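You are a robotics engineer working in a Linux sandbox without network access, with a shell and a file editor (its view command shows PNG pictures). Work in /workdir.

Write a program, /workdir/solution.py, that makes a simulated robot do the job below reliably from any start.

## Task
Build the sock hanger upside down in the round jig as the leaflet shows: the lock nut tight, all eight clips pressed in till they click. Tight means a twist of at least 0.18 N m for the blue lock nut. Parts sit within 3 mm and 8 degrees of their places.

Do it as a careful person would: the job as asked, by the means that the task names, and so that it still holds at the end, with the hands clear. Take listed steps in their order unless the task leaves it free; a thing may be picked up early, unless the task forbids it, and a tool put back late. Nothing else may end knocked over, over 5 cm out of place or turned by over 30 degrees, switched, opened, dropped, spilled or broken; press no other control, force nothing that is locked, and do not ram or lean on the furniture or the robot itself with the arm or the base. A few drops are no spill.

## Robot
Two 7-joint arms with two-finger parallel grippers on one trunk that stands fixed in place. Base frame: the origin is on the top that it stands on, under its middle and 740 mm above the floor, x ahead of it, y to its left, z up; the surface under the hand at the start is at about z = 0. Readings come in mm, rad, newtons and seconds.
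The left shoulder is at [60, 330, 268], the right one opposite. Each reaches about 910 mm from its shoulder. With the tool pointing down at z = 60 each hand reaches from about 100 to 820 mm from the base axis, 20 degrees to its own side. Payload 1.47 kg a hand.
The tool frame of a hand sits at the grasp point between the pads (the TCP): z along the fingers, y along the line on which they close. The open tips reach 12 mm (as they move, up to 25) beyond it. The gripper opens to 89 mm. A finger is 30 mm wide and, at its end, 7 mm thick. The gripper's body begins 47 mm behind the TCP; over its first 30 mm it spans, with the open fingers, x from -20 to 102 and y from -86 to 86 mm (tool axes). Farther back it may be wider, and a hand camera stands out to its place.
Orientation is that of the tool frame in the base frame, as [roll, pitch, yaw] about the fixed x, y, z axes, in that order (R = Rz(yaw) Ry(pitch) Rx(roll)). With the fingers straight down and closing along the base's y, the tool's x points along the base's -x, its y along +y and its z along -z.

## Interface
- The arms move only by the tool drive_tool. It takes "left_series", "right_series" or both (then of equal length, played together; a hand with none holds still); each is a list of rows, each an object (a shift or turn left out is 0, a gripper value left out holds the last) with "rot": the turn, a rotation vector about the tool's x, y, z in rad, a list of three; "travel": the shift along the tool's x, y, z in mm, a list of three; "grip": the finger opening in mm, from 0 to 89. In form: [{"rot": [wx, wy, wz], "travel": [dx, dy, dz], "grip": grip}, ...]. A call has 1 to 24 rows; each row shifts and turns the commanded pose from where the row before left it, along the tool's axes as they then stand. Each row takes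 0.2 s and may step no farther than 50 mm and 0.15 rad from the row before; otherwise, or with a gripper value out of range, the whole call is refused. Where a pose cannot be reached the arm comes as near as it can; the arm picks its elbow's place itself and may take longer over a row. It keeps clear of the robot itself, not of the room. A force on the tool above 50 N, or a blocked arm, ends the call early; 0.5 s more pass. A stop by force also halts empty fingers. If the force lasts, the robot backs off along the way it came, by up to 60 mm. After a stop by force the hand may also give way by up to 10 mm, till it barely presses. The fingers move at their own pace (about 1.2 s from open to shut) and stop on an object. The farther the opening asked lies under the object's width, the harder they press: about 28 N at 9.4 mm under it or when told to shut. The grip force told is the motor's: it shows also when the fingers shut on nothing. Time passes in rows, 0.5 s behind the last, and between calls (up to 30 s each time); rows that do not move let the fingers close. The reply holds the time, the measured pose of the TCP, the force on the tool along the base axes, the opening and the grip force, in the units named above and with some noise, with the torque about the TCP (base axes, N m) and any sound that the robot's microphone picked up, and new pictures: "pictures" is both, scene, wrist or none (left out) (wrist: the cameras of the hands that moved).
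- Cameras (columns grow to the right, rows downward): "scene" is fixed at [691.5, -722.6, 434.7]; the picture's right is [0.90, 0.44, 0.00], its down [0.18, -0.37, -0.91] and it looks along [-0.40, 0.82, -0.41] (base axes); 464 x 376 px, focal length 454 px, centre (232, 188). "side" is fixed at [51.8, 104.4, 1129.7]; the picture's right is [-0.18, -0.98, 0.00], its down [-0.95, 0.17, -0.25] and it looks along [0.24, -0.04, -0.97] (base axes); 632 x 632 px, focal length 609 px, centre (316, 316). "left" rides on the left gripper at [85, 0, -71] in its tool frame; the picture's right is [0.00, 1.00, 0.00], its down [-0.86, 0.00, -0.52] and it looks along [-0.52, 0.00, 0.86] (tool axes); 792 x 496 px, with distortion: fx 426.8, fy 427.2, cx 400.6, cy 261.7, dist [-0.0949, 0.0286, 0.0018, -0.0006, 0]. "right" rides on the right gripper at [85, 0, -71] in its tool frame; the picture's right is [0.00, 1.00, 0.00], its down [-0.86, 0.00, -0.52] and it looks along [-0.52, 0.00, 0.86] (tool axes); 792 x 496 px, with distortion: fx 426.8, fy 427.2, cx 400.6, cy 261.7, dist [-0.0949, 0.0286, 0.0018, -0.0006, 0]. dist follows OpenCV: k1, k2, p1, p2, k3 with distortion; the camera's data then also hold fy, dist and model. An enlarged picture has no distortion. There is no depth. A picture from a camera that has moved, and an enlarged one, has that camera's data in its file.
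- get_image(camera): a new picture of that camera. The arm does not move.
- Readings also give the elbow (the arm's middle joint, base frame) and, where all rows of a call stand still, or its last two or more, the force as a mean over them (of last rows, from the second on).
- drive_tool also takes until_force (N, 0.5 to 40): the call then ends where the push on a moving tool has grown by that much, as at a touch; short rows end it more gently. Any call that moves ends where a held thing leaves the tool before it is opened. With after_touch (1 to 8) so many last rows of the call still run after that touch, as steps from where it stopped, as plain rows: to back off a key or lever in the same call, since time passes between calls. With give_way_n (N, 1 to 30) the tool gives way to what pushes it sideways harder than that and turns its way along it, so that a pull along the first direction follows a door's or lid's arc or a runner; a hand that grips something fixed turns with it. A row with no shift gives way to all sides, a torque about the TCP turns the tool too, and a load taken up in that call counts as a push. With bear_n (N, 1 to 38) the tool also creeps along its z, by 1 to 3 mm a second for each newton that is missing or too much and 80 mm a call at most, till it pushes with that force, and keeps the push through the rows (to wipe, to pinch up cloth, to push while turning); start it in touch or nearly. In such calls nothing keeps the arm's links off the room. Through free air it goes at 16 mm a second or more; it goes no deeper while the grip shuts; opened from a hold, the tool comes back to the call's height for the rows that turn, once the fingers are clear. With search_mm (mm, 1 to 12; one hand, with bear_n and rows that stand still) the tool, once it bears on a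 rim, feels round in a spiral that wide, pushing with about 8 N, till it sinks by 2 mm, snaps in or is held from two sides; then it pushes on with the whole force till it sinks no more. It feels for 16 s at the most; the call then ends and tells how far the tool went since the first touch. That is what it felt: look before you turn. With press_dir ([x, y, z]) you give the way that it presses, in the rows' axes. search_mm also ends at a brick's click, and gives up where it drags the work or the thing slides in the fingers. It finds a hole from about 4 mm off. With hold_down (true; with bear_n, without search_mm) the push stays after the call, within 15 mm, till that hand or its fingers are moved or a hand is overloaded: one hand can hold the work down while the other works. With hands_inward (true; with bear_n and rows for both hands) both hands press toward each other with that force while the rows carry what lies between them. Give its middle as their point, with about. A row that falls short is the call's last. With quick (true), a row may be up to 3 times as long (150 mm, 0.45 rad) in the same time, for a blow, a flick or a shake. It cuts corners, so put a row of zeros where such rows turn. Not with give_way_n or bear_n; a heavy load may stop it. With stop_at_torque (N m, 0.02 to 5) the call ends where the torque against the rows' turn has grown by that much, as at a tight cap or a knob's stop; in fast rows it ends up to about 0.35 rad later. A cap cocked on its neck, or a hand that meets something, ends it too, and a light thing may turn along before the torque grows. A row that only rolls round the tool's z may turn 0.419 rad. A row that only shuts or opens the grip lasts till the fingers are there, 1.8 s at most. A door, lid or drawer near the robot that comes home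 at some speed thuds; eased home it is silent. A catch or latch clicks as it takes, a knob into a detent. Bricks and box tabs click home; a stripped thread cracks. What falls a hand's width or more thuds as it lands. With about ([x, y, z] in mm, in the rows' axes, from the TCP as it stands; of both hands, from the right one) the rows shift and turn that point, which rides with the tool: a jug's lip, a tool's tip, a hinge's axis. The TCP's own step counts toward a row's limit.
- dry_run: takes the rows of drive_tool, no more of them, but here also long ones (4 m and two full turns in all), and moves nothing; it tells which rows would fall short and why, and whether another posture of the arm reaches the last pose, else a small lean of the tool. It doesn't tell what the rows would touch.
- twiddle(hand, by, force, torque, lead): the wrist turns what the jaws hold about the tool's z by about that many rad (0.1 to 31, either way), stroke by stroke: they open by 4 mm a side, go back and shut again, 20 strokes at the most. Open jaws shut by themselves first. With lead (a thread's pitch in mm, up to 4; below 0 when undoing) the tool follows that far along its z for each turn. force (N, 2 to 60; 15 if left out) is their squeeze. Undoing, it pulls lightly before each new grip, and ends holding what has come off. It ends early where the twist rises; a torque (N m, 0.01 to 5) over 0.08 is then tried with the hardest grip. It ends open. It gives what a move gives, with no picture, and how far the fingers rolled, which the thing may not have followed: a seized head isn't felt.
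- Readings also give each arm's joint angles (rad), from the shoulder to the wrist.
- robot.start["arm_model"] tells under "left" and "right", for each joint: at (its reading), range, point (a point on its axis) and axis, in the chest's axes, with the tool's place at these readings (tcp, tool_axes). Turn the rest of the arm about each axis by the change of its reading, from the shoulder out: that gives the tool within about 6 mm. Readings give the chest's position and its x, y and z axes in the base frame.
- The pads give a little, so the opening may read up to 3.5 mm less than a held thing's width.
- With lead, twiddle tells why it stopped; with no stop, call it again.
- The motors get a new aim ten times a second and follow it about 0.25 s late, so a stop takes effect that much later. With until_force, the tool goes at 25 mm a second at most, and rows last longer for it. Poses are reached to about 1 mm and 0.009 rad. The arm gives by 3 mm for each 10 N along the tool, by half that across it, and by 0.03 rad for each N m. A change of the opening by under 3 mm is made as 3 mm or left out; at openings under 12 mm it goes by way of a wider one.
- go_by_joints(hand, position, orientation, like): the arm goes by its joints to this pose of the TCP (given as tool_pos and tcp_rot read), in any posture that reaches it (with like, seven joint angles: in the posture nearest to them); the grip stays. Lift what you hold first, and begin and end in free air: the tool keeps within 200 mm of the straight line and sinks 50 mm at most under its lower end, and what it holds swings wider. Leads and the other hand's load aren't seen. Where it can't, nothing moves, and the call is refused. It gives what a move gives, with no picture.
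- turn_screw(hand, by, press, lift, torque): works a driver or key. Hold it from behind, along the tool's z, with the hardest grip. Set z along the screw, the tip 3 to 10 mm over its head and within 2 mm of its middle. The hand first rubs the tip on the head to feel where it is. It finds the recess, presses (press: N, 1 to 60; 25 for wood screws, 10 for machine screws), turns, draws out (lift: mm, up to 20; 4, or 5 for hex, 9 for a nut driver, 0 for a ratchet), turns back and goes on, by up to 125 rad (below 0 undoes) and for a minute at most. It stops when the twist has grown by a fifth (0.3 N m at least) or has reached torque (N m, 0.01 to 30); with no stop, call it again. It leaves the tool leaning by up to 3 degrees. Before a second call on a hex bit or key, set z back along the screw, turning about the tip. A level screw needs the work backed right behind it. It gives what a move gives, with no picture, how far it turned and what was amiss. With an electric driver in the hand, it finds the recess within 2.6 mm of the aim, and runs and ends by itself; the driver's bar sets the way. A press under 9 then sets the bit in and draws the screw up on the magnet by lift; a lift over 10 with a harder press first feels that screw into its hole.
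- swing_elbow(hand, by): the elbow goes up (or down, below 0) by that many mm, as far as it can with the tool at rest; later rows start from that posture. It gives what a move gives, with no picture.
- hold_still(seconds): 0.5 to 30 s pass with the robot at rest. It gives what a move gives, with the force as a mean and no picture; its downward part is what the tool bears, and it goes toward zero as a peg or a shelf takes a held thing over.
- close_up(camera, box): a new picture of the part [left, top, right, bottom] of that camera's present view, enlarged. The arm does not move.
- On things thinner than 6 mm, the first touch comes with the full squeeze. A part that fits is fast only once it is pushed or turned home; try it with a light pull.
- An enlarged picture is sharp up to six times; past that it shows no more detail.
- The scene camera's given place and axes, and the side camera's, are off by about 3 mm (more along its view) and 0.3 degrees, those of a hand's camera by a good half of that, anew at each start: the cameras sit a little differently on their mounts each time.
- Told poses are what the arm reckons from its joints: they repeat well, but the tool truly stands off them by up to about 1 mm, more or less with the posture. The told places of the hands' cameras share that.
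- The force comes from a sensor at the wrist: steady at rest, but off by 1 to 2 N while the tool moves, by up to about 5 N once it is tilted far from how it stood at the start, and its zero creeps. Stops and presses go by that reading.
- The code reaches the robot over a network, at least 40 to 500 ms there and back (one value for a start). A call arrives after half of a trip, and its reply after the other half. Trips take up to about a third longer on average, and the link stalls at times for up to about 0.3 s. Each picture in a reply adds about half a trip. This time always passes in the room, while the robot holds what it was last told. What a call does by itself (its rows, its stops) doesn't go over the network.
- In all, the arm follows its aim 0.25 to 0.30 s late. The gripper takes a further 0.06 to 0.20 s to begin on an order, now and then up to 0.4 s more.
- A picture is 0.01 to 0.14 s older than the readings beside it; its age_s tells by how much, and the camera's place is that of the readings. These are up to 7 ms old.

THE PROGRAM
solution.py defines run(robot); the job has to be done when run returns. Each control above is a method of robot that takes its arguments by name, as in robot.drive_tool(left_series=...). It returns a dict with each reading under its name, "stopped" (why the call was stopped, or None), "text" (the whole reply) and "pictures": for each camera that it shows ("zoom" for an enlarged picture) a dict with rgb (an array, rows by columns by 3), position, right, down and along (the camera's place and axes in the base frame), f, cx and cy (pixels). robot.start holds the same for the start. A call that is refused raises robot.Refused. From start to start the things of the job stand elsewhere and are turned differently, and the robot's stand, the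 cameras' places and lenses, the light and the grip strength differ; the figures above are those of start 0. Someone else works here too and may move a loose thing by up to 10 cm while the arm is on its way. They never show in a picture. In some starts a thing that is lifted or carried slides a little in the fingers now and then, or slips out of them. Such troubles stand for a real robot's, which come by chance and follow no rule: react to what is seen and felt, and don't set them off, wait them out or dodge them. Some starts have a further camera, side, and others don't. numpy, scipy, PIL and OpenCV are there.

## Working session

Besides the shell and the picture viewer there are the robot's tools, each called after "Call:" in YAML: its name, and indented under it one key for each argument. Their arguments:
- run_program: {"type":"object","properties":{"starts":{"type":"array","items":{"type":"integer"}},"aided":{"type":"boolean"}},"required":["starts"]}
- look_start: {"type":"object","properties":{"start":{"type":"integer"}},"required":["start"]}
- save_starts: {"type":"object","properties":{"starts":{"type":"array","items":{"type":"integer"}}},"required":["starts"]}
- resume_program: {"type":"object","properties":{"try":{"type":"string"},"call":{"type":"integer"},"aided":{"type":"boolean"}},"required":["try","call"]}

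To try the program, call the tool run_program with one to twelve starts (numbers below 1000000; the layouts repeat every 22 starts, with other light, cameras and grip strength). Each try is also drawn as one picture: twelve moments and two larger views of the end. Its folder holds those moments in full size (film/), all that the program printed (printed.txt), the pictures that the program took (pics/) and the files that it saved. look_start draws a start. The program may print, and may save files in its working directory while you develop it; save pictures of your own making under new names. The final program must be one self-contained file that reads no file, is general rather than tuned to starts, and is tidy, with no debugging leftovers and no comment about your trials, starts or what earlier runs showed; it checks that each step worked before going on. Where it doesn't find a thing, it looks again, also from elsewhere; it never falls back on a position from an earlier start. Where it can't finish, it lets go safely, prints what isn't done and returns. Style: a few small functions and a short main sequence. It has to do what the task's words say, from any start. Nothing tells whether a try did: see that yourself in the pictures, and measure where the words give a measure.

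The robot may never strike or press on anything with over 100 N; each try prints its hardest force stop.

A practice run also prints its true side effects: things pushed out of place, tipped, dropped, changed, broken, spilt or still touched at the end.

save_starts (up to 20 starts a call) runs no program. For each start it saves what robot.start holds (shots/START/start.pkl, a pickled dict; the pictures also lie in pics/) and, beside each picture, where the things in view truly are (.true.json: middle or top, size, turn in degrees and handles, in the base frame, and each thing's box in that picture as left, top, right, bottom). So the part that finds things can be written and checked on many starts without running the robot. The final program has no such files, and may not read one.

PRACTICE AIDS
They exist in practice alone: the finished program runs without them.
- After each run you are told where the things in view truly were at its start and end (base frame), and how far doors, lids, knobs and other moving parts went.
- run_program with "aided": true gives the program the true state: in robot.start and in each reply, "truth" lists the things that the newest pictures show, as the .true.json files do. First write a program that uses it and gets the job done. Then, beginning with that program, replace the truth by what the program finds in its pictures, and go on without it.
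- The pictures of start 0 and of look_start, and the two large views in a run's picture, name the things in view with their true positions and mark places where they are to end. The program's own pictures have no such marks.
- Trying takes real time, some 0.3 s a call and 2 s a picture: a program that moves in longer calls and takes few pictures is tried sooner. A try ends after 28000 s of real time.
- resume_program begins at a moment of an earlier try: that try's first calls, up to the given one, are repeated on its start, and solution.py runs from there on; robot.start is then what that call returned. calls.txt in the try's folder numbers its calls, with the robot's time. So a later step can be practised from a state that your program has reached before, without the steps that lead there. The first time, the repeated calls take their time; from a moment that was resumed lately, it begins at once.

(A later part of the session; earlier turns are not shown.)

```bash
cd /workdir; sed -n 560,1020p solution.py
```

```text
    points = grid.reshape(-1, 3)
    votes = np.array([colour_votes(view, colour, known, points) for view in views])
    likely = np.flatnonzero((votes == 1).sum(0) >= 2)
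    likely, stray = likely[others.query(points[likely], distance_upper_bound=5)[0] > 5], np.zeros(len(points), bool)
    if len(likely):
        votes = votes[:, likely] * np.array([view.uncovered(points[likely], view.covers + known) for view in views])
        stray[likely] = ((votes == 1).sum(0) >= 2) & (votes >= 0).all(0)
    return stray.reshape(grid.shape[:-1])


def poses_in(points, shape, stances):
    """The poses, a few for each stance, in which a shape best fills a cluster of points."""
    tree, sample = KDTree(points), shape.cloud[np.linspace(0, len(shape.cloud) - 1, 120).astype(int)]
    centred, poses = pose_of(-shape.cloud.mean(0)), []

    def misfit_of(pose):
        return tree.query(apply(pose, sample))[0].clip(2).mean()
    for stance in stances:
        guesses = [level(points.mean(0) - (0, 0, 3), yaw) @ pose_of(turn=(0, pitch, 0)) @ pose_of(turn=turn_of(stance)) @ centred
                   for yaw in np.radians(range(0, 360, 8)) for pitch in np.radians((0, 14, -14, 32, -32))]
        guesses.sort(key=misfit_of)
        others = [guess for guess in guesses if norm(turn_of(inv(guesses[0]) @ guess)) > 1.2]
        for pose in guesses[:1] + others[:1]:
            for step in (6, 6, 3, 3):
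                pose = min((shifted(pose, step * np.array(way)) for way in product((0, -1, 1), repeat=3)), key=misfit_of)
            poses.append(pose)
    least = min(map(misfit_of, poses))
    return [pose for pose in poses if misfit_of(pose) < least + 2]


def spot_fallen(views, shape, colour, stances, centre, known, hints):
    """The pose and score of a thing that lies in any way near a centre or at a hinted pose, from pictures taken round it."""
    grid = lattice(range(-150, 151, 4), range(-150, 151, 4), range(2, 140, 4)) + (*centre[:2], 0)
    others = KDTree(np.vstack([apply(pose, other.cloud) for other, pose in known]))
    labels, count = ndimage.label(stray_colour(views, colour, grid, known, others), np.ones((3, 3, 3)))
    sizes, fits = np.bincount(labels.ravel(), minlength=count + 1)[1:], [(None, 0.0)]

    def best_with(guesses):
        for guess in guesses:
            pose, _ = fit(views, shape, guess, FREE, known, reach=6)
            pose, score = fit(views, shape, pose, FREE, known, reach=3)
            points = apply(pose, shape.cloud)
            seen = np.mean([view.uncovered(points, view.covers + known) for view in views])
            if points[:, 2].min() > -2 and np.mean(others.query(points)[0] < 2) < 0.5 and seen > 0.27:
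                fits.append((pose, score + 0.05 * (tilt_of(pose) < 0.1)))
        return max(fits, key=lambda f: f[1])
    best_with(hints)
    for label in np.argsort(-sizes)[:5]:
        if sizes[label] > 20 and best_with([])[1] < 0.7:
            best_with(poses_in(grid[labels == label + 1], shape, stances))
    pose, score = best_with([])
    return best_with([pose @ level((0, 0, 0), spin) for spin in TWELFTHS[1:12 // shape.folds]] if 0.2 < score < 0.7 else [])


# ---------------------------------------------------------------- the hands

def rows_along(way):
    steps = [inv(a) @ b for a, b in zip(way, way[1:])]
    return [{"travel": step[:3, 3].tolist(), "rot": turn_of(step).tolist()} for step in steps]


def gap_round(tool, opening, cloud):
    """How near the gripper comes to some points, up to 12 mm."""
    boxes, points = gripper_boxes(opening), apply(inv(tool), cloud)
    points = points[(abs(points - (0, 0, -135)) < (115, 105, 175)).all(1)][:, None]
    return np.maximum(boxes[:, 0] - points, points - boxes[:, 1]).max(2).min(initial=12)


class Hand:
    """An arm with its gripper and camera.

    jig is the jig's pose as this arm measures it, tall holds points that it has to pass over, and failed the tool
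    poses that have not worked since it last fitted a part. What it drops goes into lost.
    """

    def __init__(self, robot, side, lost):
        self.robot, self.side, self.lost, self.state = robot, side, lost, robot.start
        self.sign = 1 if side == "left" else -1
        self.shoulder = np.array(robot.start["arm_model"][side]["point"][0]) * (1, 1, 0)
        self.gains, self.camera_error = white_balance(robot.start["pictures"][side]), np.zeros(6)
        self.mount = inv(self.pose) @ View(robot.start["pictures"][side]).told
        self.berth = tool_down((330, 450 * self.sign, 280), 0)
        self.aim, self.jig, self.load, self.heard = self.pose, None, None, ""
        self.tall, self.failed = np.zeros((0, 3)), []

    def read(self, name):
        return np.array(self.state[f"{self.side}_{name}"], float)

    @property
    def pose(self):
        return pose_of(self.read("tool_pos"), Rotation.from_euler("xyz", self.read("tcp_rot")).as_rotvec())

    @property
    def width(self):
        return float(self.read("gripper_width"))

    def call(self, control, **arguments):
        self.state = getattr(self.robot, control)(**arguments)
        self.heard += "".join(line for line in self.state["text"].splitlines() if line.startswith("heard"))
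        if self.load and (self.width < 3 or "left the tool" in (self.state["stopped"] or "")):
            kind, self.load = self.load.kind, None
            self.lost.append((kind, self.pose[:3, 3]))
            raise Trouble(f"the {kind.name} slipped out of the fingers")
        return self.state

    def drive(self, rows, **options):
        for first in range(0, len(rows), 24):
            reply = self.call("drive_tool", **{self.side + "_series": rows[first:first + 24]}, **options)
            if reply["stopped"]:
                break
        return reply

    def bear(self, force, **options):
        """Pushes straight down with a force."""
        return self.drive([{}] * 6, bear_n=force, press_dir=(-self.pose[2, :3]).tolist(), **options)

    def ease(self):
        """Takes the push off, so that the tool doesn't spring when the fingers open."""
        for _ in range(2):
            self.bear(1, give_way_n=1)

    def grip(self, opening):
        self.drive([{"grip": float(opening)}])

    def wrist(self, pose):
        """From the foot of the arm to its wrist, at a tool pose."""
        return apply(pose, (0, 0, -WRIST_LENGTH)) - self.shoulder

    def twist(self, pose):
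        """How far the last joint is from the middle of its range, at a tool pose."""
        return wrap(heading_of(pose) - bearing(self.wrist(pose)))

    def way(self, start, goal, step, curved=False):
        """Poses on a straight line, or on a curve round the shoulder with the wrist turning through its middle."""
        here, there = start[:3, 3] - self.shoulder, goal[:3, 3] - self.shoulder
        roll, bend = wrap(heading_of(goal) - heading_of(start)), 0
        if curved:
            joint, bend = self.sign * self.read("joint angles")[6], wrap(bearing(there) - bearing(here))
            swing = wrap(bearing(self.wrist(goal)) - bearing(self.wrist(start)))
            roll = self.twist(goal) - joint - wrap(self.twist(start) - joint) + swing
        lean = turn_of(inv(level((0, 0, 0), roll) @ start) @ goal)
        there = apply(level((0, 0, 0), -bend), there)
        length = norm(there - here) + abs(bend) * max(norm(here[:2]), norm(there[:2]))
        way = []
        for t in np.linspace(0, 1, int(np.ceil(max(length / step, (abs(roll) + norm(lean)) / 0.145, 1))) + 1):
            way.append(level((0, 0, 0), roll * t) @ start @ pose_of(turn=lean * t))
            way[-1][:3, 3] = self.shoulder + apply(level((0, 0, 0), bend * t), here + (there - here) * t)
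        return way

    def move(self, goal, step=30, curved=False, **options):
        """Moves to a goal, taking out half of what the last move missed by; tells why it was stopped, if it was."""
        start, miss = self.pose, inv(self.aim) @ self.pose
        if norm(miss[:3, 3]) < 1.5 and norm(turn_of(miss)) < 0.015:
            start = self.aim @ pose_of(miss[:3, 3] / 2, turn_of(miss) / 2)
        stopped = self.drive(rows_along(self.way(start, goal, step, curved)), **options)["stopped"]
        self.aim = self.pose if stopped else goal
        return stopped

    def draw_out(self, goal):
        """Moves gently out of a tight place; where the tool catches on something, it steps away from the jig and goes on.

        If that doesn't free it, it gives up what it holds.
        """
        for _ in range(4):
            if not self.move(goal, step=5, until_force=12):
                return
            away = 4 * unit(bearing((self.pose - self.jig)[:3, 3]))
            self.move(shifted(self.pose, away), step=2, until_force=12)
            goal = shifted(goal, away)
        if not self.load:
            raise DeadEnd(f"the {self.side} hand is caught")
        kind, self.load = self.load.kind, None
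        self.lost.append((kind, self.pose[:3, 3]))
        self.failed.append(self.pose)
        self.grip(min(self.width + 10, 89))
        self.draw_out(backed(self.pose, 45))
        raise Trouble(f"the {kind.name} is stuck")

    def height_over(self, clear, goal):
        """The height of the TCP at which gripper and load stay above clear on the way to a goal."""
        outline = gripper_corners(self.width)
        if self.load:
            outline = np.vstack([outline, apply(self.load.held, self.load.kind.shape.vertices)])
        return clear - min((outline @ pose[2, :3]).min() for pose in self.way(self.pose, goal, 100, curved=True))

    def route(self, goal, clear):
        """The poses over the hand and over a goal between which it stays above the height clear and off the tall points."""
        for height in self.height_over(clear, goal) + np.arange(0, 161, 40):
            ends = [raised(pose, max(height - pose[2, 3], 0)) for pose in (self.pose, goal)]
            if all(gap_round(pose, self.width, self.tall) > 10 for pose in self.way(*ends, 40, curved=True)):
                break
        return ends

    def travel(self, goal, clear):
        """Rises, swings over and comes down at a goal; tells whether it got there."""
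        lifted, above = self.route(goal, clear)
        stopped = lifted[2, 3] > self.pose[2, 3] + 3 and self.move(lifted)
        stopped = stopped or self.move(above, step=40, curved=True)
        if not stopped and alike(self.pose, above) and above[2, 3] > goal[2, 3]:
            stopped = self.move(goal, step=25)
        if stopped:
            raise Trouble(f"the {self.side} hand was stopped: {stopped}")
        return alike(self.pose, goal)

    def reaches(self, goal, clear):
        """Asks the robot whether it could travel to a goal with its fingers as they are."""
        lifted, above = self.route(goal, clear)
        swing = self.way(lifted, above, 40, curved=True)
        rows = rows_along([self.pose] + swing[:-1][::len(swing) // 16 + 1] + [above, goal])
        return "every row is in reach" in self.robot.dry_run(**{self.side + "_series": rows})["text"]

    def look(self):
        picture = self.drive([{}], pictures="wrist")["pictures"][self.side]
        view = View(picture, self.camera_error, self.gains)
        view.covers = [(finger_shape(self.width), self.pose)]
        return view

    def viewpoint(self, point, distance, heading):
        """The upright tool pose whose camera looks at a point from a distance."""
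        tool = tool_down((0, 0, 0), heading)
        camera = tool @ self.mount
        return shifted(tool, point - camera[:3, 3] - distance * camera[:3, 2])

    def park(self):
        self.travel(self.berth, 255)

    def straighten(self, limit):
        """Puts the elbow back over the arm's own plane if it has swung off by more than a limit; tells whether it had."""
        if abs(self.read("joint angles")[2]) < limit:
            return False
        self.park()
        like = [-self.sign * bearing(self.wrist(self.berth)), -0.65, 0, 2.4, 0, 1.35, self.sign * self.twist(self.berth)]
        self.call("go_by_joints", hand=self.side, position=self.berth[:3, 3].tolist(), like=[float(angle) for angle in like],
                  orientation=Rotation.from_matrix(self.berth[:3, :3]).as_euler("xyz").tolist())
        return True


# ---------------------------------------------------------------- the parts and how to take them

@dataclass(eq=False)
class Grasp:
    """A way to take a part; tool is the tool's pose in the part's frame. The part may measure up to slack less than width."""
    tool: np.ndarray
    width: float
    opening: float
    cost: float
    slack: float = 4.2


@dataclass(eq=False)
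class Kind:
    """A kind of part and the side of the hand that fits it.

    It waits at the height rest in its holder, if it has one, and looks like waiting there. It goes in from entry
    above its seat, and is in once it stands less than proud above it. tumbled lists (stance, grasps) for the
    other ways in which it can lie.
    """
    name: str
    count: int
    side: str
    colour: str
    shape: Shape
    entry: float
    proud: float
    grasps: list
    tumbled: list
    rest: float = 0.0
    holder: Shape = None
    waiting: Shape = None

    def __post_init__(self):
        self.waiting = self.waiting or self.shape
        self.stances = [np.eye(4)] + [stance for stance, _ in self.tumbled]


@dataclass(eq=False)
class Part:
    """A part and its pose. A stray one doesn't lie where it first waited; for a cornered one no grasp was found."""
    kind: Kind
    pose: np.ndarray
    stray: bool = False
    cornered: bool = False

    @property
    def middle(self):
        return apply(self.pose, self.kind.shape.middle)

    @property
    def upright(self):
        return tilt_of(self.pose) < 0.7

    @property
    def grasps(self):
        ways = [(np.eye(4), self.kind.grasps)] + self.kind.tumbled
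        return [grasp for stance, grasps in ways if tilt_of(self.pose @ inv(stance)) < 0.9 for grasp in grasps]


@dataclass(eq=False)
class Load:
    """A part in the fingers; held is its pose in the tool frame."""
    kind: Kind
    grasp: Grasp
    held: np.ndarray


def grasp_of(point, heading, width, play, lean=0.0, cost=0.0, stance=np.eye(4)):
    """The grasp over a point whose lowest finger corner stays at the height of that point."""
    rise = 15 * abs(np.sin(lean))
    tool = backed(raised(tool_down(point, heading, lean), rise), tip_reach(width))
    return Grasp(inv(stance) @ tool, width, width + 2 * play, cost + rise / 2)


def corner_grasp(point, heading, width, lean, cost, stance=np.eye(4)):
    """The grasp whose lowest finger corners lie on both sides of a point."""
    ahead = 15 * np.cos(lean) * np.clip(lean / 0.5, -1, 1) * unit(heading)
    return grasp_of(point + ahead, heading, width, 5.5, lean, cost, stance)


def pinches(part):
    """Makeshift grasps of a part as it lies, from any side. It may turn as they shut; they only fetch it out of a corner."""
    points, grasps = apply(part.pose, part.kind.shape.cloud), []
    for centre, heading, lean in product(apply(part.pose, part.kind.shape.centres[[0, 1, -1]]), np.arange(20) * np.pi / 10,
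                                         np.radians((0, -16, -24, -32, -36, 16, 32, 44, 54))):
        tool = corner_grasp(np.array((*centre[:2], points[:, 2].min() + 1.5)), heading, 0, lean, 0).tool
        x, y, z = apply(inv(tool), points).T
        across = y[(abs(x) < 16) & (z < tip_reach(0) + 1)]
        if len(across) > 10 and np.ptp(across) < 70:
            width = np.ptp(across)
            tool = tool @ pose_of((0, across.min() + width / 2, tip_reach(0) - tip_reach(width)))
            grasps.append(Grasp(inv(part.pose) @ tool, width, width + 11, 3 + width / 4 + 7 * abs(np.sin(lean)), width - 5))
    return grasps


def tumbled(shape, angles, contact, width, floor, headings=BOTH_WAYS, leans=(0, 16, -16, -28, 40, 50, 57)):
    """A stance, given by Euler angles in degrees, and its grasps with a finger corner under the contact point."""
    stance = pose_of(turn=Rotation.from_euler("zyx", angles, degrees=True).as_rotvec())
    stance[2, 3] = -apply(stance, shape.vertices)[:, 2].min()
    point = apply(stance, contact) * (1, 1, 0)
    return stance, [corner_grasp(point + (0, 0, floor + extra), heading, width, lean, extra, stance)
                    for heading, lean, extra in product(headings, np.radians(leans), (0, 2.5))]


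def arm_kind(colour):
    shape, end, places = ARMS[colour], arm_length(colour), (53, 42, 62) if colour == "teal" else (27, 21, 35)
    by_bar = [grasp_of((x, 0, 1.3), heading, 8, 5, lean, cost=0.3 * (x != places[0]) + 0.5 * (heading == 0))
              for x, heading, lean in product(places, BOTH_WAYS, np.radians([0, 8, -8, 16, -16, 24, -24, -31, 32]))]
    ways = [tumbled(shape, (0, 0, roll), (end, 0, 7.5), width, floor, leans=(0, 16, -16, -28, 30, 45))
            for roll, width, floor in ((90, 15, 11), (-90, 15, 11), (180, 17.6, 9))]
    return Kind(colour + " arm", 4, "left", colour, shape, 7, 3, by_bar, ways)


ARM_KINDS = {colour: arm_kind(colour) for colour in ARMS}
HOOKS = Kind("hook", 1, "right", "pale", HOOK, 53, 8,
             [grasp_of((0, 0, 14.5), heading, 10.8, 9) for heading in BOTH_WAYS],
             [tumbled(HOOK, (yaw, 81, 0), (0, 0, 26), 10.8, 7) for yaw in (90, -90)], JIG_TOP, STAND_BLOCK, STAND)
HUBS = Kind("hub", 1, "right", "pale", HUB, 34, 4,
            [grasp_of((0, 0, 1.3), heading, 58.8, 7, lean) for heading in TWELFTHS for lean in np.radians([0, 12, 24])],
            [tumbled(HUB, (0, 180, 0), (0, 0, 5), 58.8, 2, TWELFTHS), tumbled(HUB, (0, 90, 0), (0, 0, 5), 58.8, 20)])
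NUTS = Kind("lock nut", 1, "left", "blue", NUT, 5, 0.7,
            [grasp_of((0, 0, 6), heading, 29, 8, lean) for heading in TWELFTHS for lean in np.radians([0, 12, 24])],
            [tumbled(NUT, (0, 180, 0), (0, 0, 2), 54.6, 8, TWELFTHS), tumbled(NUT, (0, 127, 0), (0, 0, 2), 54.6, 12, TWELFTHS)])
CLIPS = Kind("clip", 8, "right", "yellow", CLIP, 10, 7,
             [grasp_of((0, 0, 13), heading, 11.8 + abs(np.sin(heading)), 6, lean, cost=0.5 * abs(np.sin(heading)))
              for heading in QUARTERS for lean in np.radians([0, 8, -8, 16, -16, 24, -24, 30])],
             [tumbled(CLIP, (yaw, 92.5, 0), (0, 0, 25), 13.3, 1.8) for yaw in (0, 90, 180, 270)], TRAY_TOP, TRAY_CELL)
KINDS = (HOOKS, HUBS, *ARM_KINDS.values(), NUTS, CLIPS)


# ---------------------------------------------------------------- finding the jig

def find_jig(hand):
    """The jig's rough pose, from the first picture that shows it well."""
    for y in (None, 0, 200, -100):
        if y is not None:
            hand.travel(tool_down((450, y * hand.sign, 330), 0), 300)
        pose, score = spot_jig(hand.look())
        if score > 0.7:
            return pose
    raise Trouble("the jig was not found")


def calibrate(hand, jig, clear):
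    """Looks at the jig from all sides, and fits its pose together with the camera's mounting error."""
    views, azimuth = [], bearing(jig[:3, 3] - hand.shoulder)
    for twist, aside, distance in ((-2.1, -60, 200), (-1.0, 60, 260), (0, -60, 260), (1.0, 60, 190), (2.1, 0, 220)):
        point = apply(jig, (0, 0, JIG_TOP)) + aside * unit(azimuth + twist + np.pi / 2)
        hand.travel(hand.viewpoint(point, distance, azimuth + twist), clear)
        views.append(hand.look())
    guesses = [[fit([view], JIG, jig @ level((0, 0, 0), yaw), reach=8) for view in views] for yaw in (0, np.pi / 2)]
    fits = max(guesses, key=lambda fits: sum(score for _, score in fits))
    if min(score for _, score in fits) < 0.6:
        raise Trouble("the jig could not be measured")
    matches = [match(view, JIG, pose, (), 1.5) for view, (pose, _) in zip(views, fits)]

    def jig_at(values):
        return level(fits[0][0][:3, 3] * (1, 1, 0) + values[:3], yaw_of(fits[0][0]) + values[3])

    def errors(values):
        mounting = pose_of(values[4:7], values[7:])
        gaps = [misfit(view, jig_at(values), m, view.told @ mounting) for view, m in zip(views, matches)]
        return np.r_[softened(np.concatenate(gaps), 0.3), values[2], values[4:7] / 5, values[7:] * 60]
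    values = least_squares(errors, np.zeros(10), x_scale=[1, 1, 1, 0.01, 1, 1, 1, 0.01, 0.01, 0.01]).x
    hand.jig, hand.camera_error = jig_at(values), values[4:]


# ---------------------------------------------------------------- what is where

LAST_SEARCH_S = 3300


def of_kind(parts, *kinds):
    return [part for part in parts if part.kind in kinds]


class Bench:
    """What is known of the room: loose parts in the base frame, built ones in the jig's frame.

    lost lists (kind, point) for the parts that have to be sought anew, and vacant the waiting parts that have
    turned out not to be there since the last one was fitted.
    """

    def __init__(self, robot):
        self.loose, self.built, self.lost, self.vacant = [], [], [], []
        self.hands = {side: Hand(robot, side, self.lost) for side in ("left", "right")}
        self.fixtures = [(COLUMN, level(place)) for place in [(15, 0, 0)] + [h.shoulder for h in self.hands.values()]]
        self.hand, self.jig, self.locked = None, None, False

    @property
    def clear(self):
        """A height above everything on the table."""
        tops = [apply(part.pose, part.kind.shape.vertices)[:, 2].max() for part in self.loose + self.built]
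        return max(tops + [98]) + 15

    def use(self, side):
        """Hands the work over to one hand and takes the other out of its way."""
        hand = self.hands[side]
        if hand is not self.hand:
            self.hands["left" if side == "right" else "right"].park()
            self.hand = hand
        hand.straighten(1.1)
        if hand.jig is None:
            self.orient(hand)
        return hand

    def orient(self, hand):
        """A hand's first look round: at the jig, at the leaflet behind it and at the parts that it is to fit."""
        calibrate(hand, find_jig(hand) if self.jig is None else self.jig, self.clear)
        if self.jig is None:
            self.jig = hand.jig
            hand.travel(hand.viewpoint(self.jig[:3, 3] + (230, 0, 60), 430, -2.9 * hand.sign), self.clear)
            leaflet = spot_leaflet(hand.look(), self.jig)
            if leaflet is not None:
                self.fixtures.append((LEAFLET, leaflet))
                for each in self.hands.values():
                    each.tall = apply(leaflet, LEAFLET.cloud[::5])
        self.survey([kind for kind in KINDS if kind.side == hand.side])

    def go(self, goal):
        """Takes the hand to a goal; where the arm falls short, once more from its straight posture."""
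        if not self.hand.travel(goal, self.clear):
            self.hand.straighten(0)
```

```bash
cd /workdir; sed -n 1020,1435p solution.py
```

```text
            self.hand.straighten(0)
            if not self.hand.travel(goal, self.clear):
                self.hand.failed.append(goal)
                raise Trouble(f"the {self.hand.side} hand fell short")

    def things(self, without=None):
        """Everything that is known to stand in the room, as (shape, pose), the jig first."""
        return ([(JIG, self.hand.jig)] + self.fixtures
                + [(part.kind.holder, part.pose) for part in self.loose if part.kind.holder and not part.stray]
                + [(part.kind.shape, part.pose) for part in self.loose if part is not without]
                + [(part.kind.shape, self.hand.jig @ part.pose) for part in self.built if part is not without])

    def cloud(self, without=None):
        return np.vstack([apply(pose, shape.cloud) for shape, pose in self.things(without)])

    def missing(self, kind):
        return kind.count - len(of_kind(self.built + self.loose, kind))

    def unseat(self, part):
        """Notes that a part that was built in has to be sought anew."""
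        self.built.remove(part)
        self.lost.append((part.kind, apply(self.jig, part.middle)))

    def survey(self, kinds):
        """Looks over the hand's side of the table, from several places if need be, for waiting parts of these kinds."""
        hand, scores = self.hand, {}
        centre, kept = hand.jig[:3, 3], [part for part in self.loose if part.kind not in kinds or part.stray]

        def on_table(point):
            return 40 < point[0] < 720 and abs(point[1]) < 760 and (point - centre)[1] * hand.sign > -150 and norm((point - centre)[:2]) > 110

        for x, y, heading in ((490, 260, 0), (300, 420, 1.3), (330, 130, -1.2), (520, 120, 0.3), (420, 480, 0.4)):
            hand.travel(tool_down((x, centre[1] + y * hand.sign, 320), heading * hand.sign), 230)
            view = hand.look()
            view.covers += [(JIG, hand.jig)] + [thing for thing in self.fixtures if thing[0] in (COLUMN, LEAFLET)]
            for kind in kinds:
                scores.update((Part(kind, pose), score) for pose, score in spot(view, kind.waiting, kind.colour, kind.rest, on_table))
            self.loose = list(kept)
            for part in sorted(scores, key=scores.get, reverse=True):
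                twin = any(norm(part.middle - other.middle) < 16 for other in of_kind(self.loose + self.vacant, part.kind))
                if not twin and self.missing(part.kind) > 0:
                    self.loose.append(part)
            if not any(self.missing(kind) for kind in kinds):
                break

    def views_round(self, point, distance=260):
        """Pictures of a point from up to four sides; where the arm gets to none, it tries again from its straight posture."""
        hand, cloud, views = self.hand, self.cloud(), []
        azimuth = bearing(point - hand.shoulder)
        easier = unit(azimuth) * np.sign(450 - norm(point - hand.shoulder))
        hand.grip(89)
        for twist in sorted((-2.1, -0.7, 0.7, 2.1), reverse=bool(hand.twist(hand.pose) > 0)):
            poses = (hand.viewpoint(point + more * easier, distance + more * 0.7, azimuth + twist) for more in (0, 45, 90, 135, 180))
            pose = next((pose for pose in poses if strain(hand, pose, 89, cloud) < 5 and hand.reaches(pose, self.clear)), None)
            if pose is not None:
                hand.travel(pose, self.clear)
                views.append(hand.look())
        if views or alike(hand.pose, hand.berth):
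            return views
        hand.straighten(0)
        return self.views_round(point, distance)

    def free_spokes(self, kind):
        return {spoke for spoke in range(8) if spoke_colour(spoke) == kind.colour} - {spoke_of(arm.pose) for arm in of_kind(self.built, kind)}

    def hints(self, kind):
        """Poses in which a lost part is likely and hard to make out: a hook in a slot, an arm just off its pin."""
        slots = [raised(self.hand.jig, JIG_TOP)] + [pose for shape, pose in self.fixtures if shape is STAND_BLOCK]
        return ([slot @ pose_of((x, 0, 0)) for slot in slots for x in range(-16, 17, 8) if kind is HOOKS]
                + [self.hand.jig @ arm_seat(spoke) @ pose_of((x, 0, 4)) for spoke in self.free_spokes(kind) for x in (-5, 5)])

    def search(self, kind, point):
        """Looks round a point for a part that may lie in any way, and may have shifted the hub; tells whether it found one."""
        if self.hand.state["time_s"] > LAST_SEARCH_S:
            raise DeadEnd(f"the search for the {kind.name} takes too long")
        views = self.views_round(np.array([*point[:2], 45]))
        if len(views) < 2:
            return False
        self.measure(views, of_kind(self.built, HUBS))
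        pose, score = spot_fallen(views, kind.shape, kind.colour, kind.stances, point, self.things(), self.hints(kind))
        if score > 0.45:
            self.loose.append(Part(kind, pose, stray=True))
        return score > 0.45

    def scour(self, kind, centre, radius):
        """Searches place after place within a radius of a centre, the nearest first; tells whether it found a part."""
        places = [centre, self.jig[:3, 3], *lattice((150, 340, 530), range(-570, 571, 190), [0]).reshape(-1, 3)]
        for distance, point in sorted(((norm((point - centre)[:2]), point) for point in places), key=lambda place: place[0]):
            if distance < radius:
                self.use(kind.side if point[1] * self.hands[kind.side].sign > -200 else "left" if point[1] > 0 else "right")
                if self.search(kind, point):
                    return True
        return False

    def recover(self):
        """Seeks the lost parts round where they last were."""
        while self.lost:
            self.scour(*self.lost.pop(), 260)

    def find(self, kind):
        """Makes sure that a loose part of a kind is known."""
        if not of_kind(self.loose, kind):
            self.survey([kind])
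        if not of_kind(self.loose, kind) and not self.scour(kind, self.hands[kind.side].shoulder + (300, 0, 0), np.inf):
            raise DeadEnd(f"no {kind.name} was found")

    def inspect(self, part, view):
        """Measures a waiting part from close by; False if it isn't where it was."""
        kind, middle = part.kind, level(part.middle)
        covers = [thing for thing in self.things(part) if thing[0] is not kind.holder]
        turns = {CLIPS: np.arange(-3, 5) * np.pi / 8, HOOKS: [0]}.get(kind, BOTH_WAYS)
        fits = [fit([view], kind.waiting, middle @ level((0, 0, 0), turn) @ inv(middle) @ part.pose, covers=covers) for turn in turns]
        pose, score = max(fits, key=lambda f: f[1] - 0.02 * abs(wrap(yaw_of(f[0]) - yaw_of(part.pose))))
        if score > 0.5:
            part.pose = level((*pose[:2, 3], kind.rest), yaw_of(pose))
        return score > 0.5

    def measure(self, views, parts, load=(), slack=SEATED):
        """Updates the poses of some built parts from pictures; tells the jig's pose in them and the parts' scores."""
        jig, score = fit(views, JIG, self.hand.jig, (1, 1, 0.3, 0.0005, 0.0005, 0.01), self.things()[1:] + list(load), reach=2)
        jig, scores = jig if score > 0.6 else self.hand.jig, []
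        for part in parts:
            shape = HOOK_HEAD if part.kind is HOOKS else part.kind.shape
            pose, score = fit(views, shape, jig @ part.pose, slack, self.things(part)[1:] + list(load), reach=3)
            if score > 0.45:
                part.pose = inv(jig) @ pose
            scores.append(score)
        return jig, scores


# ---------------------------------------------------------------- planning

def strain(hand, tool, opening, cloud):
    """How awkward a tool pose is: infinite where it is out of reach or the gripper would touch something."""
    twist, wrist = abs(hand.twist(tool)), hand.wrist(tool)
    tips = apply(tool, [(0, side * (opening / 2 + 3.5), tip_reach(opening)) for side in (1, -1)]) - hand.shoulder
    unfolded = min(np.hypot(norm(wrist[:2]) - 76, wrist[2] - 268) - 141, norm(wrist[:2]) - 170, norm(tips[:, :2], axis=1).min() - 92)
    if twist > 2.75 or unfolded < 0 or lean_of(tool) > 1.16 or apply(tool, gripper_corners(opening))[:, 2].min() < 0.7:
        return np.inf
    gap, failures = gap_round(tool, opening, cloud), sum(alike(tool, failed, 70) for failed in hand.failed)
    if gap < 0.9 or failures > 2:
        return np.inf
    return 4 / gap + 6 * failures + 4 * max(twist - 2.2, 0) + 10 * max(lean_of(tool) - 0.6, 0) + max(3 - unfolded / 6, 0)


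def set_downs(kind, grasp, held):
    """(cost, tool pose over the origin) for letting a part go on the table; best where it settles nearest to upright."""
    options, corners = [], gripper_corners(grasp.width + 5)
    for axis, angle in product(np.eye(3)[:2], np.radians(range(-64, 65, 4))):
        tool = tool_down((0, 0, 0), 0) @ pose_of(turn=axis * angle)
        points = apply(tool @ held, kind.shape.vertices)
        tool = raised(tool, -min(points[:, 2].min(), apply(tool, corners)[:, 2].min() - 0.8))
        topple, settled = min((tilt_of(tool @ held @ inv(stance)), tilt_of(stance)) for stance in kind.stances)
        height = apply(tool @ held, kind.shape.middle)[2]
        options.append((24 * settled * (not kind.holder) + 12 * topple + (0.25 if axis[1] else 0.7) * height + abs(angle), tool))
    return sorted(options, key=lambda option: option[0])


def easiest(bench, part, grasps, ends_of):
    """The grasps that keep clear of the room, the easiest first, each with its easiest ends: [(grasp, ends)]."""
    hand, cloud, plans = bench.hand, bench.cloud(part), []
    for grasp in grasps:
        tool = part.pose @ grasp.tool
        cost = grasp.cost + strain(hand, tool, grasp.opening, cloud)
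        if cost < np.inf and all(strain(hand, raised(backed(tool, 50), up), grasp.width + 30, cloud) < np.inf for up in (0, 30)):
            ends = sorted((end for end in ends_of(grasp, cloud) if end[0] < np.inf), key=lambda end: end[0])
            plans += [(cost + ends[0][0], grasp, [end for _, end in ends[:3]])] if ends else []
    return [plan[1:] for plan in sorted(plans, key=lambda plan: plan[0])[:30]]


def plan(bench, part, seats=()):
    """The easiest grasp that takes a part, with the easiest of the seats that it can then go to: (grasp, seat) or None."""
    hand = bench.hand

    def to_seats(grasp, cloud):
        return [(strain(hand, hand.jig @ seat @ grasp.tool, grasp.width + 6, cloud), seat) for seat in seats]

    def to_table(grasp, _):
        return [(4 * set_downs(part.kind, grasp, inv(grasp.tool))[0][0], None)]
    plans = easiest(bench, part, part.grasps, to_seats if seats else to_table)
    plans += [] if seats else easiest(bench, part, pinches(part), lambda *_: [(0, None)])
    for grasp, ends in plans:
        if abs(hand.width - grasp.opening) > 3:
            hand.grip(grasp.opening)
        for seat in ends if hand.reaches(part.pose @ grasp.tool, bench.clear) else ():
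            if seat is None or hand.reaches(hand.jig @ seat @ grasp.tool, bench.clear):
                return grasp, seat
    return plan(bench, part, seats) if plans and hand.straighten(0.25) else None


# ---------------------------------------------------------------- taking and putting

FIRM, SLID = (3, 0.5, 0.05, 0.002, 0.002, 0.05), (3, 0.5, 3, 0.01, 0.1, 0.05)


def approach(bench, part, seats, choice):
    """Brings the open fingers before a part, and plans again as long as a close look shows it elsewhere."""
    hand = bench.hand
    for _ in range(3):
        planned = part.pose @ choice[0].tool
        hand.grip(max(choice[0].opening, 45))
        bench.go(backed(planned, 50))
        if not part.stray and not bench.inspect(part, hand.look()):
            kinds = [kind for kind in KINDS if kind.side == hand.side and of_kind(bench.loose, kind)]
            bench.loose.remove(part)
            bench.vacant.append(part)
            bench.survey(kinds)
            raise Trouble(f"the {part.kind.name} was not where it had been")
        if alike(planned, part.pose @ choice[0].tool):
            return choice
        choice = plan(bench, part, seats)
        if choice is None:
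            break
    raise Trouble(f"the {part.kind.name} could not be approached")


def take(bench, part, seats, choice):
    """Picks up a part as planned; tells the seat that it can go to."""
    hand, (grasp, seat) = bench.hand, approach(bench, part, seats, choice)
    goal = part.pose @ grasp.tool
    hand.grip(grasp.opening)
    hand.move(backed(goal, 28), step=10)
    arrived = not hand.move(goal, step=4, until_force=4) and norm((hand.pose - goal)[:3, 3]) < 2.5
    bench.loose.remove(part)
    if arrived:
        hand.grip(0)
    if not arrived or not -1.8 < grasp.width - hand.width < grasp.slack:
        hand.failed.append(goal)
        hand.grip(grasp.opening)
        hand.draw_out(backed(goal, 50))
        if part.stray:
            bench.lost.append((part.kind, part.middle))
        else:
            bench.loose.append(part)
        raise Trouble(f"the fingers did not get the {part.kind.name}")
    bench.fixtures += [(part.kind.holder, part.pose)] if part.kind.holder and not part.stray else []
    hand.load = Load(part.kind, grasp, inv(grasp.tool))
    lift(hand, part)
    return seat


def lift(hand, part):
    """Lifts a part out of what it stands in, or draws it out from under the jig's rim."""
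    corners = apply(part.pose, part.kind.shape.vertices) - hand.jig[:3, 3]
    under = JIG_RADIUS + 8 - norm(corners[:, :2], axis=1).min()
    if under < 0 or corners[:, 2].max() > 44:
        hand.draw_out(raised(hand.pose, max(18, part.kind.entry + 9)))
    else:
        hand.draw_out(raised(hand.pose, 18 if lean_of(hand.pose) < 0.6 else 4))
        hand.draw_out(shifted(hand.pose, 1.2 * under * unit(bearing(part.middle - hand.jig[:3, 3]))))


def free_spots(bench, kind, cloud):
    """Open places on the table, on the side of the hand that fits a kind of part; the best first."""
    spots = lattice(range(200, 601, 40), range(-560, 561, 40), [0]).reshape(-1, 3)
    room = KDTree(cloud[:, :2]).query(spots[:, :2])[0].clip(max=kind.shape.radius + 60)
    home = bench.jig[:3, 3] + (0, 300 * bench.hands[kind.side].sign, 0)
    return spots[np.argsort(norm(spots - home, axis=1) + norm(spots - bench.hand.shoulder, axis=1).clip(600) - 6 * room)[:10]]


def lay_down(bench):
    """Lays the held part down in the open, turned so that it can be taken again and brought to its seat."""
    hand, load, cloud = bench.hand, bench.hand.load, bench.cloud()
    spots, fitter = free_spots(bench, load.kind, cloud), bench.hands[load.kind.side]

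    def awkwardness(goal):
        part = Part(load.kind, goal @ load.held)
        steep = [grasp for grasp in part.grasps if not part.upright and lean_of(grasp.tool) < 0.8]
        again = min([20] + [strain(fitter, part.pose @ grasp.tool, grasp.opening, cloud) for grasp in steep])
        return strain(hand, goal, load.grasp.width + 5, cloud) + again
    for _, tool in set_downs(load.kind, load.grasp, load.held):
        centred = shifted(tool, -apply(tool @ load.held, load.kind.shape.middle) * (1, 1, 0))
        goals = [level(spot, bearing(spot - hand.shoulder) + twist) @ centred
                 for spot, twist in product(spots, (1.6, -1.6, 0.8, -0.8, 2.4, -2.4, 0))]
        for cost, goal in sorted(zip(map(awkwardness, goals), goals), key=lambda option: option[0])[:12]:
            if cost < 27 and hand.reaches(goal, bench.clear):
                bench.go(raised(goal, 20))
                hand.move(goal, step=3, until_force=3)
                bench.lost.append((load.kind, apply(goal @ load.held, load.kind.shape.middle)))
                return let_go(hand)
    raise Trouble(f"there is no room to lay the {load.kind.name} down")


def let_go(hand):
    """Opens the fingers and draws them back."""
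    grasp, hand.load = hand.load.grasp, None
    hand.grip(grasp.width + 6)
    if abs(hand.pose[2, 1]) > 0.5:
        hand.draw_out(shifted(hand.pose, -25 * hand.pose[:3, 2] * (1, 1, -0.1)))
    hand.draw_out(backed(hand.pose, 45))
    hand.grip(max(45, grasp.opening))


def restage(bench, part):
    """Lays a part that can't go straight to a seat down anew, by either hand."""
    for side in sorted(bench.hands, key=lambda side: side != part.kind.side):
        bench.use(side)
        choice = plan(bench, part)
        if choice:
            take(bench, part, (), choice)
            return lay_down(bench)
    if part.cornered:
        bench.loose.remove(part)
        bench.vacant.append(part)
        bench.lost.append((part.kind, part.middle))
    part.cornered = True
    raise Trouble(f"the {part.kind.name} lies where it can't be taken")


def queue(bench, kind):
    """The loose parts of a kind: strays first, from the top, then those near the arm's foot, and cornered ones last."""
    bench.find(kind)
    shoulder = bench.hands[kind.side].shoulder
    return sorted(of_kind(bench.loose, kind), key=lambda part: (part.cornered, -part.stray * part.middle[2], norm(part.middle - shoulder)))


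def fetch(bench, kind, seats):
    """Picks up a part of a kind and tells which of the seats it can go to."""
    first, *others = queue(bench, kind)
    bench.use(kind.side)
    in_the_way = any(part.stray and not part.cornered and part.middle[2] > JIG_TOP for part in bench.loose if part is not first)
    for part in [first] + [part for part in others if not first.stray and not part.stray]:
        choice = not (first.stray and in_the_way) and (part.upright or kind.holder) and plan(bench, part, seats)
        if choice:
            return take(bench, part, seats, choice)
    restage(bench, first)
    raise Trouble(f"the {kind.name} could not go straight to a seat")


def measure_load(hand, view):
    """Updates the held part's pose in the tool from a picture, in case it has slid."""
    load, axes = hand.load, level((0, 0, 0), heading_of(hand.pose))
    believed, tips = hand.pose @ load.held, hand.pose @ pose_of((0, 0, 18))
    flips = [level((0, 0, 0), yaw) for yaw in BOTH_WAYS[:1 + (load.kind is HOOKS)]]
    trials = [(believed, FIRM, 0.07), (believed, SLID, 0)]
    trials += [(raised(tips @ pose_of(turn=(0, pitch, 0)) @ inv(tips) @ believed, -sink), SLID, -0.15)
               for pitch, sink in ((0, 6), (0.17, 2), (-0.17, 2))]
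    best, most = believed, 0.4
    for (guess, slack, bonus), flip in product(trials, flips):
        if most < 1 + bonus:
            pose, score = fit([view], load.kind.shape, guess @ flip, slack, reach=4, axes=axes)
            best, most = (pose @ flip, score + bonus) if score + bonus > most else (best, most)
    load.held = inv(hand.pose) @ best


def line_up(bench, seat_of, guides):
    """Measures the held part and its seat from just over it, and sets it before the entry; tells the seat."""
    hand, load, view = bench.hand, bench.hand.load, bench.hand.look()
    measure_load(hand, view)
    jig, _ = bench.measure([view], guides, [(load.kind.shape, hand.pose @ load.held)])
    seat = jig @ seat_of()
    for height in (7, 4.5, 2):
        hand.move(raised(seat, load.kind.entry + height) @ inv(load.held), step=5)
    return seat


def push_in(hand, goal, again):
    """Lowers the held part till it bears; if it has landed on an edge before, the tool then feels round."""
    hand.move(raised(goal, -5), step=2.5, until_force=4)
    if again and (hand.pose - goal)[2, 3] > hand.load.kind.proud:
        hand.bear(8, search_mm=5)
        hand.ease()


def feel_in(hand, goal, again):
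    """Lowers the held part without bearing on the hub, which tips easily; at each touch on an edge it tries a little aside."""
    kind = hand.load.kind
    for number in range(8 if again else 16):
        aim = shifted(goal, 0.5 * np.sqrt(number) * unit(2.4 * number))
        hand.move(raised(aim, (hand.pose - goal)[2, 3] + 1.5 * (number > 0)), step=1.5)
        hand.move(aim, step=0.4, until_force=2)
        if (hand.pose - goal)[2, 3] < kind.proud:
            return


def insert(bench, seat_of, guides=(), lower=push_in):
    """Carries the held part over and lowers it into its seat; where it doesn't go in, looks again.

    seat_of gives the seat in the jig's frame; it may depend on the built parts named as guides.
    """
    hand, load = bench.hand, bench.hand.load
    hover = raised(hand.jig @ seat_of(), load.kind.entry + 12)
    bench.go(hover @ inv(load.held))
    for attempt in range(3):
        goal = line_up(bench, seat_of, guides) @ inv(load.held)
        lower(hand, goal, again=attempt > 0)
        if -3.5 < (hand.pose - goal)[2, 3] < load.kind.proud:
            return
        hand.move(raised(hand.pose, 6), step=3)
        hand.move(hover @ inv(load.held), step=6)
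    raise Trouble(f"the {load.kind.name} does not go in")


def release(bench, seat, fast=False):
    """Lets go of the held part on its seat and checks that it sits there, unless it is known to be fast."""
    hand, part = bench.hand, Part(bench.hand.load.kind, seat)
    let_go(hand)
    bench.built.append(part)
    score, = bench.measure([hand.look()], [part])[1]
    if not fast and not (score > 0.45 and sits(part, seat, 4)):
        part.pose = seat
        score, = bench.measure(bench.views_round(apply(hand.jig, part.middle), 200), [part])[1]
        if not (score > 0.4 and sits(part, seat, 4)):
            bench.unseat(part)
            raise Trouble(f"the {part.kind.name} does not sit right")
    bench.vacant, hand.failed = [], []


def sits(part, seat, within):
    turn = wrap(yaw_of(part.pose) - yaw_of(seat), 2 * np.pi / part.kind.shape.folds)
    return norm(part.middle - apply(seat, part.kind.shape.middle)) < within and abs(turn) < np.radians(7)


# ---------------------------------------------------------------- the job

HUB_SEAT, NUT_SEAT, THREAD_TOP, NUT_DROP, FLANGE = 62.0, 80.0, 89.0, 91.8, 4.0
```

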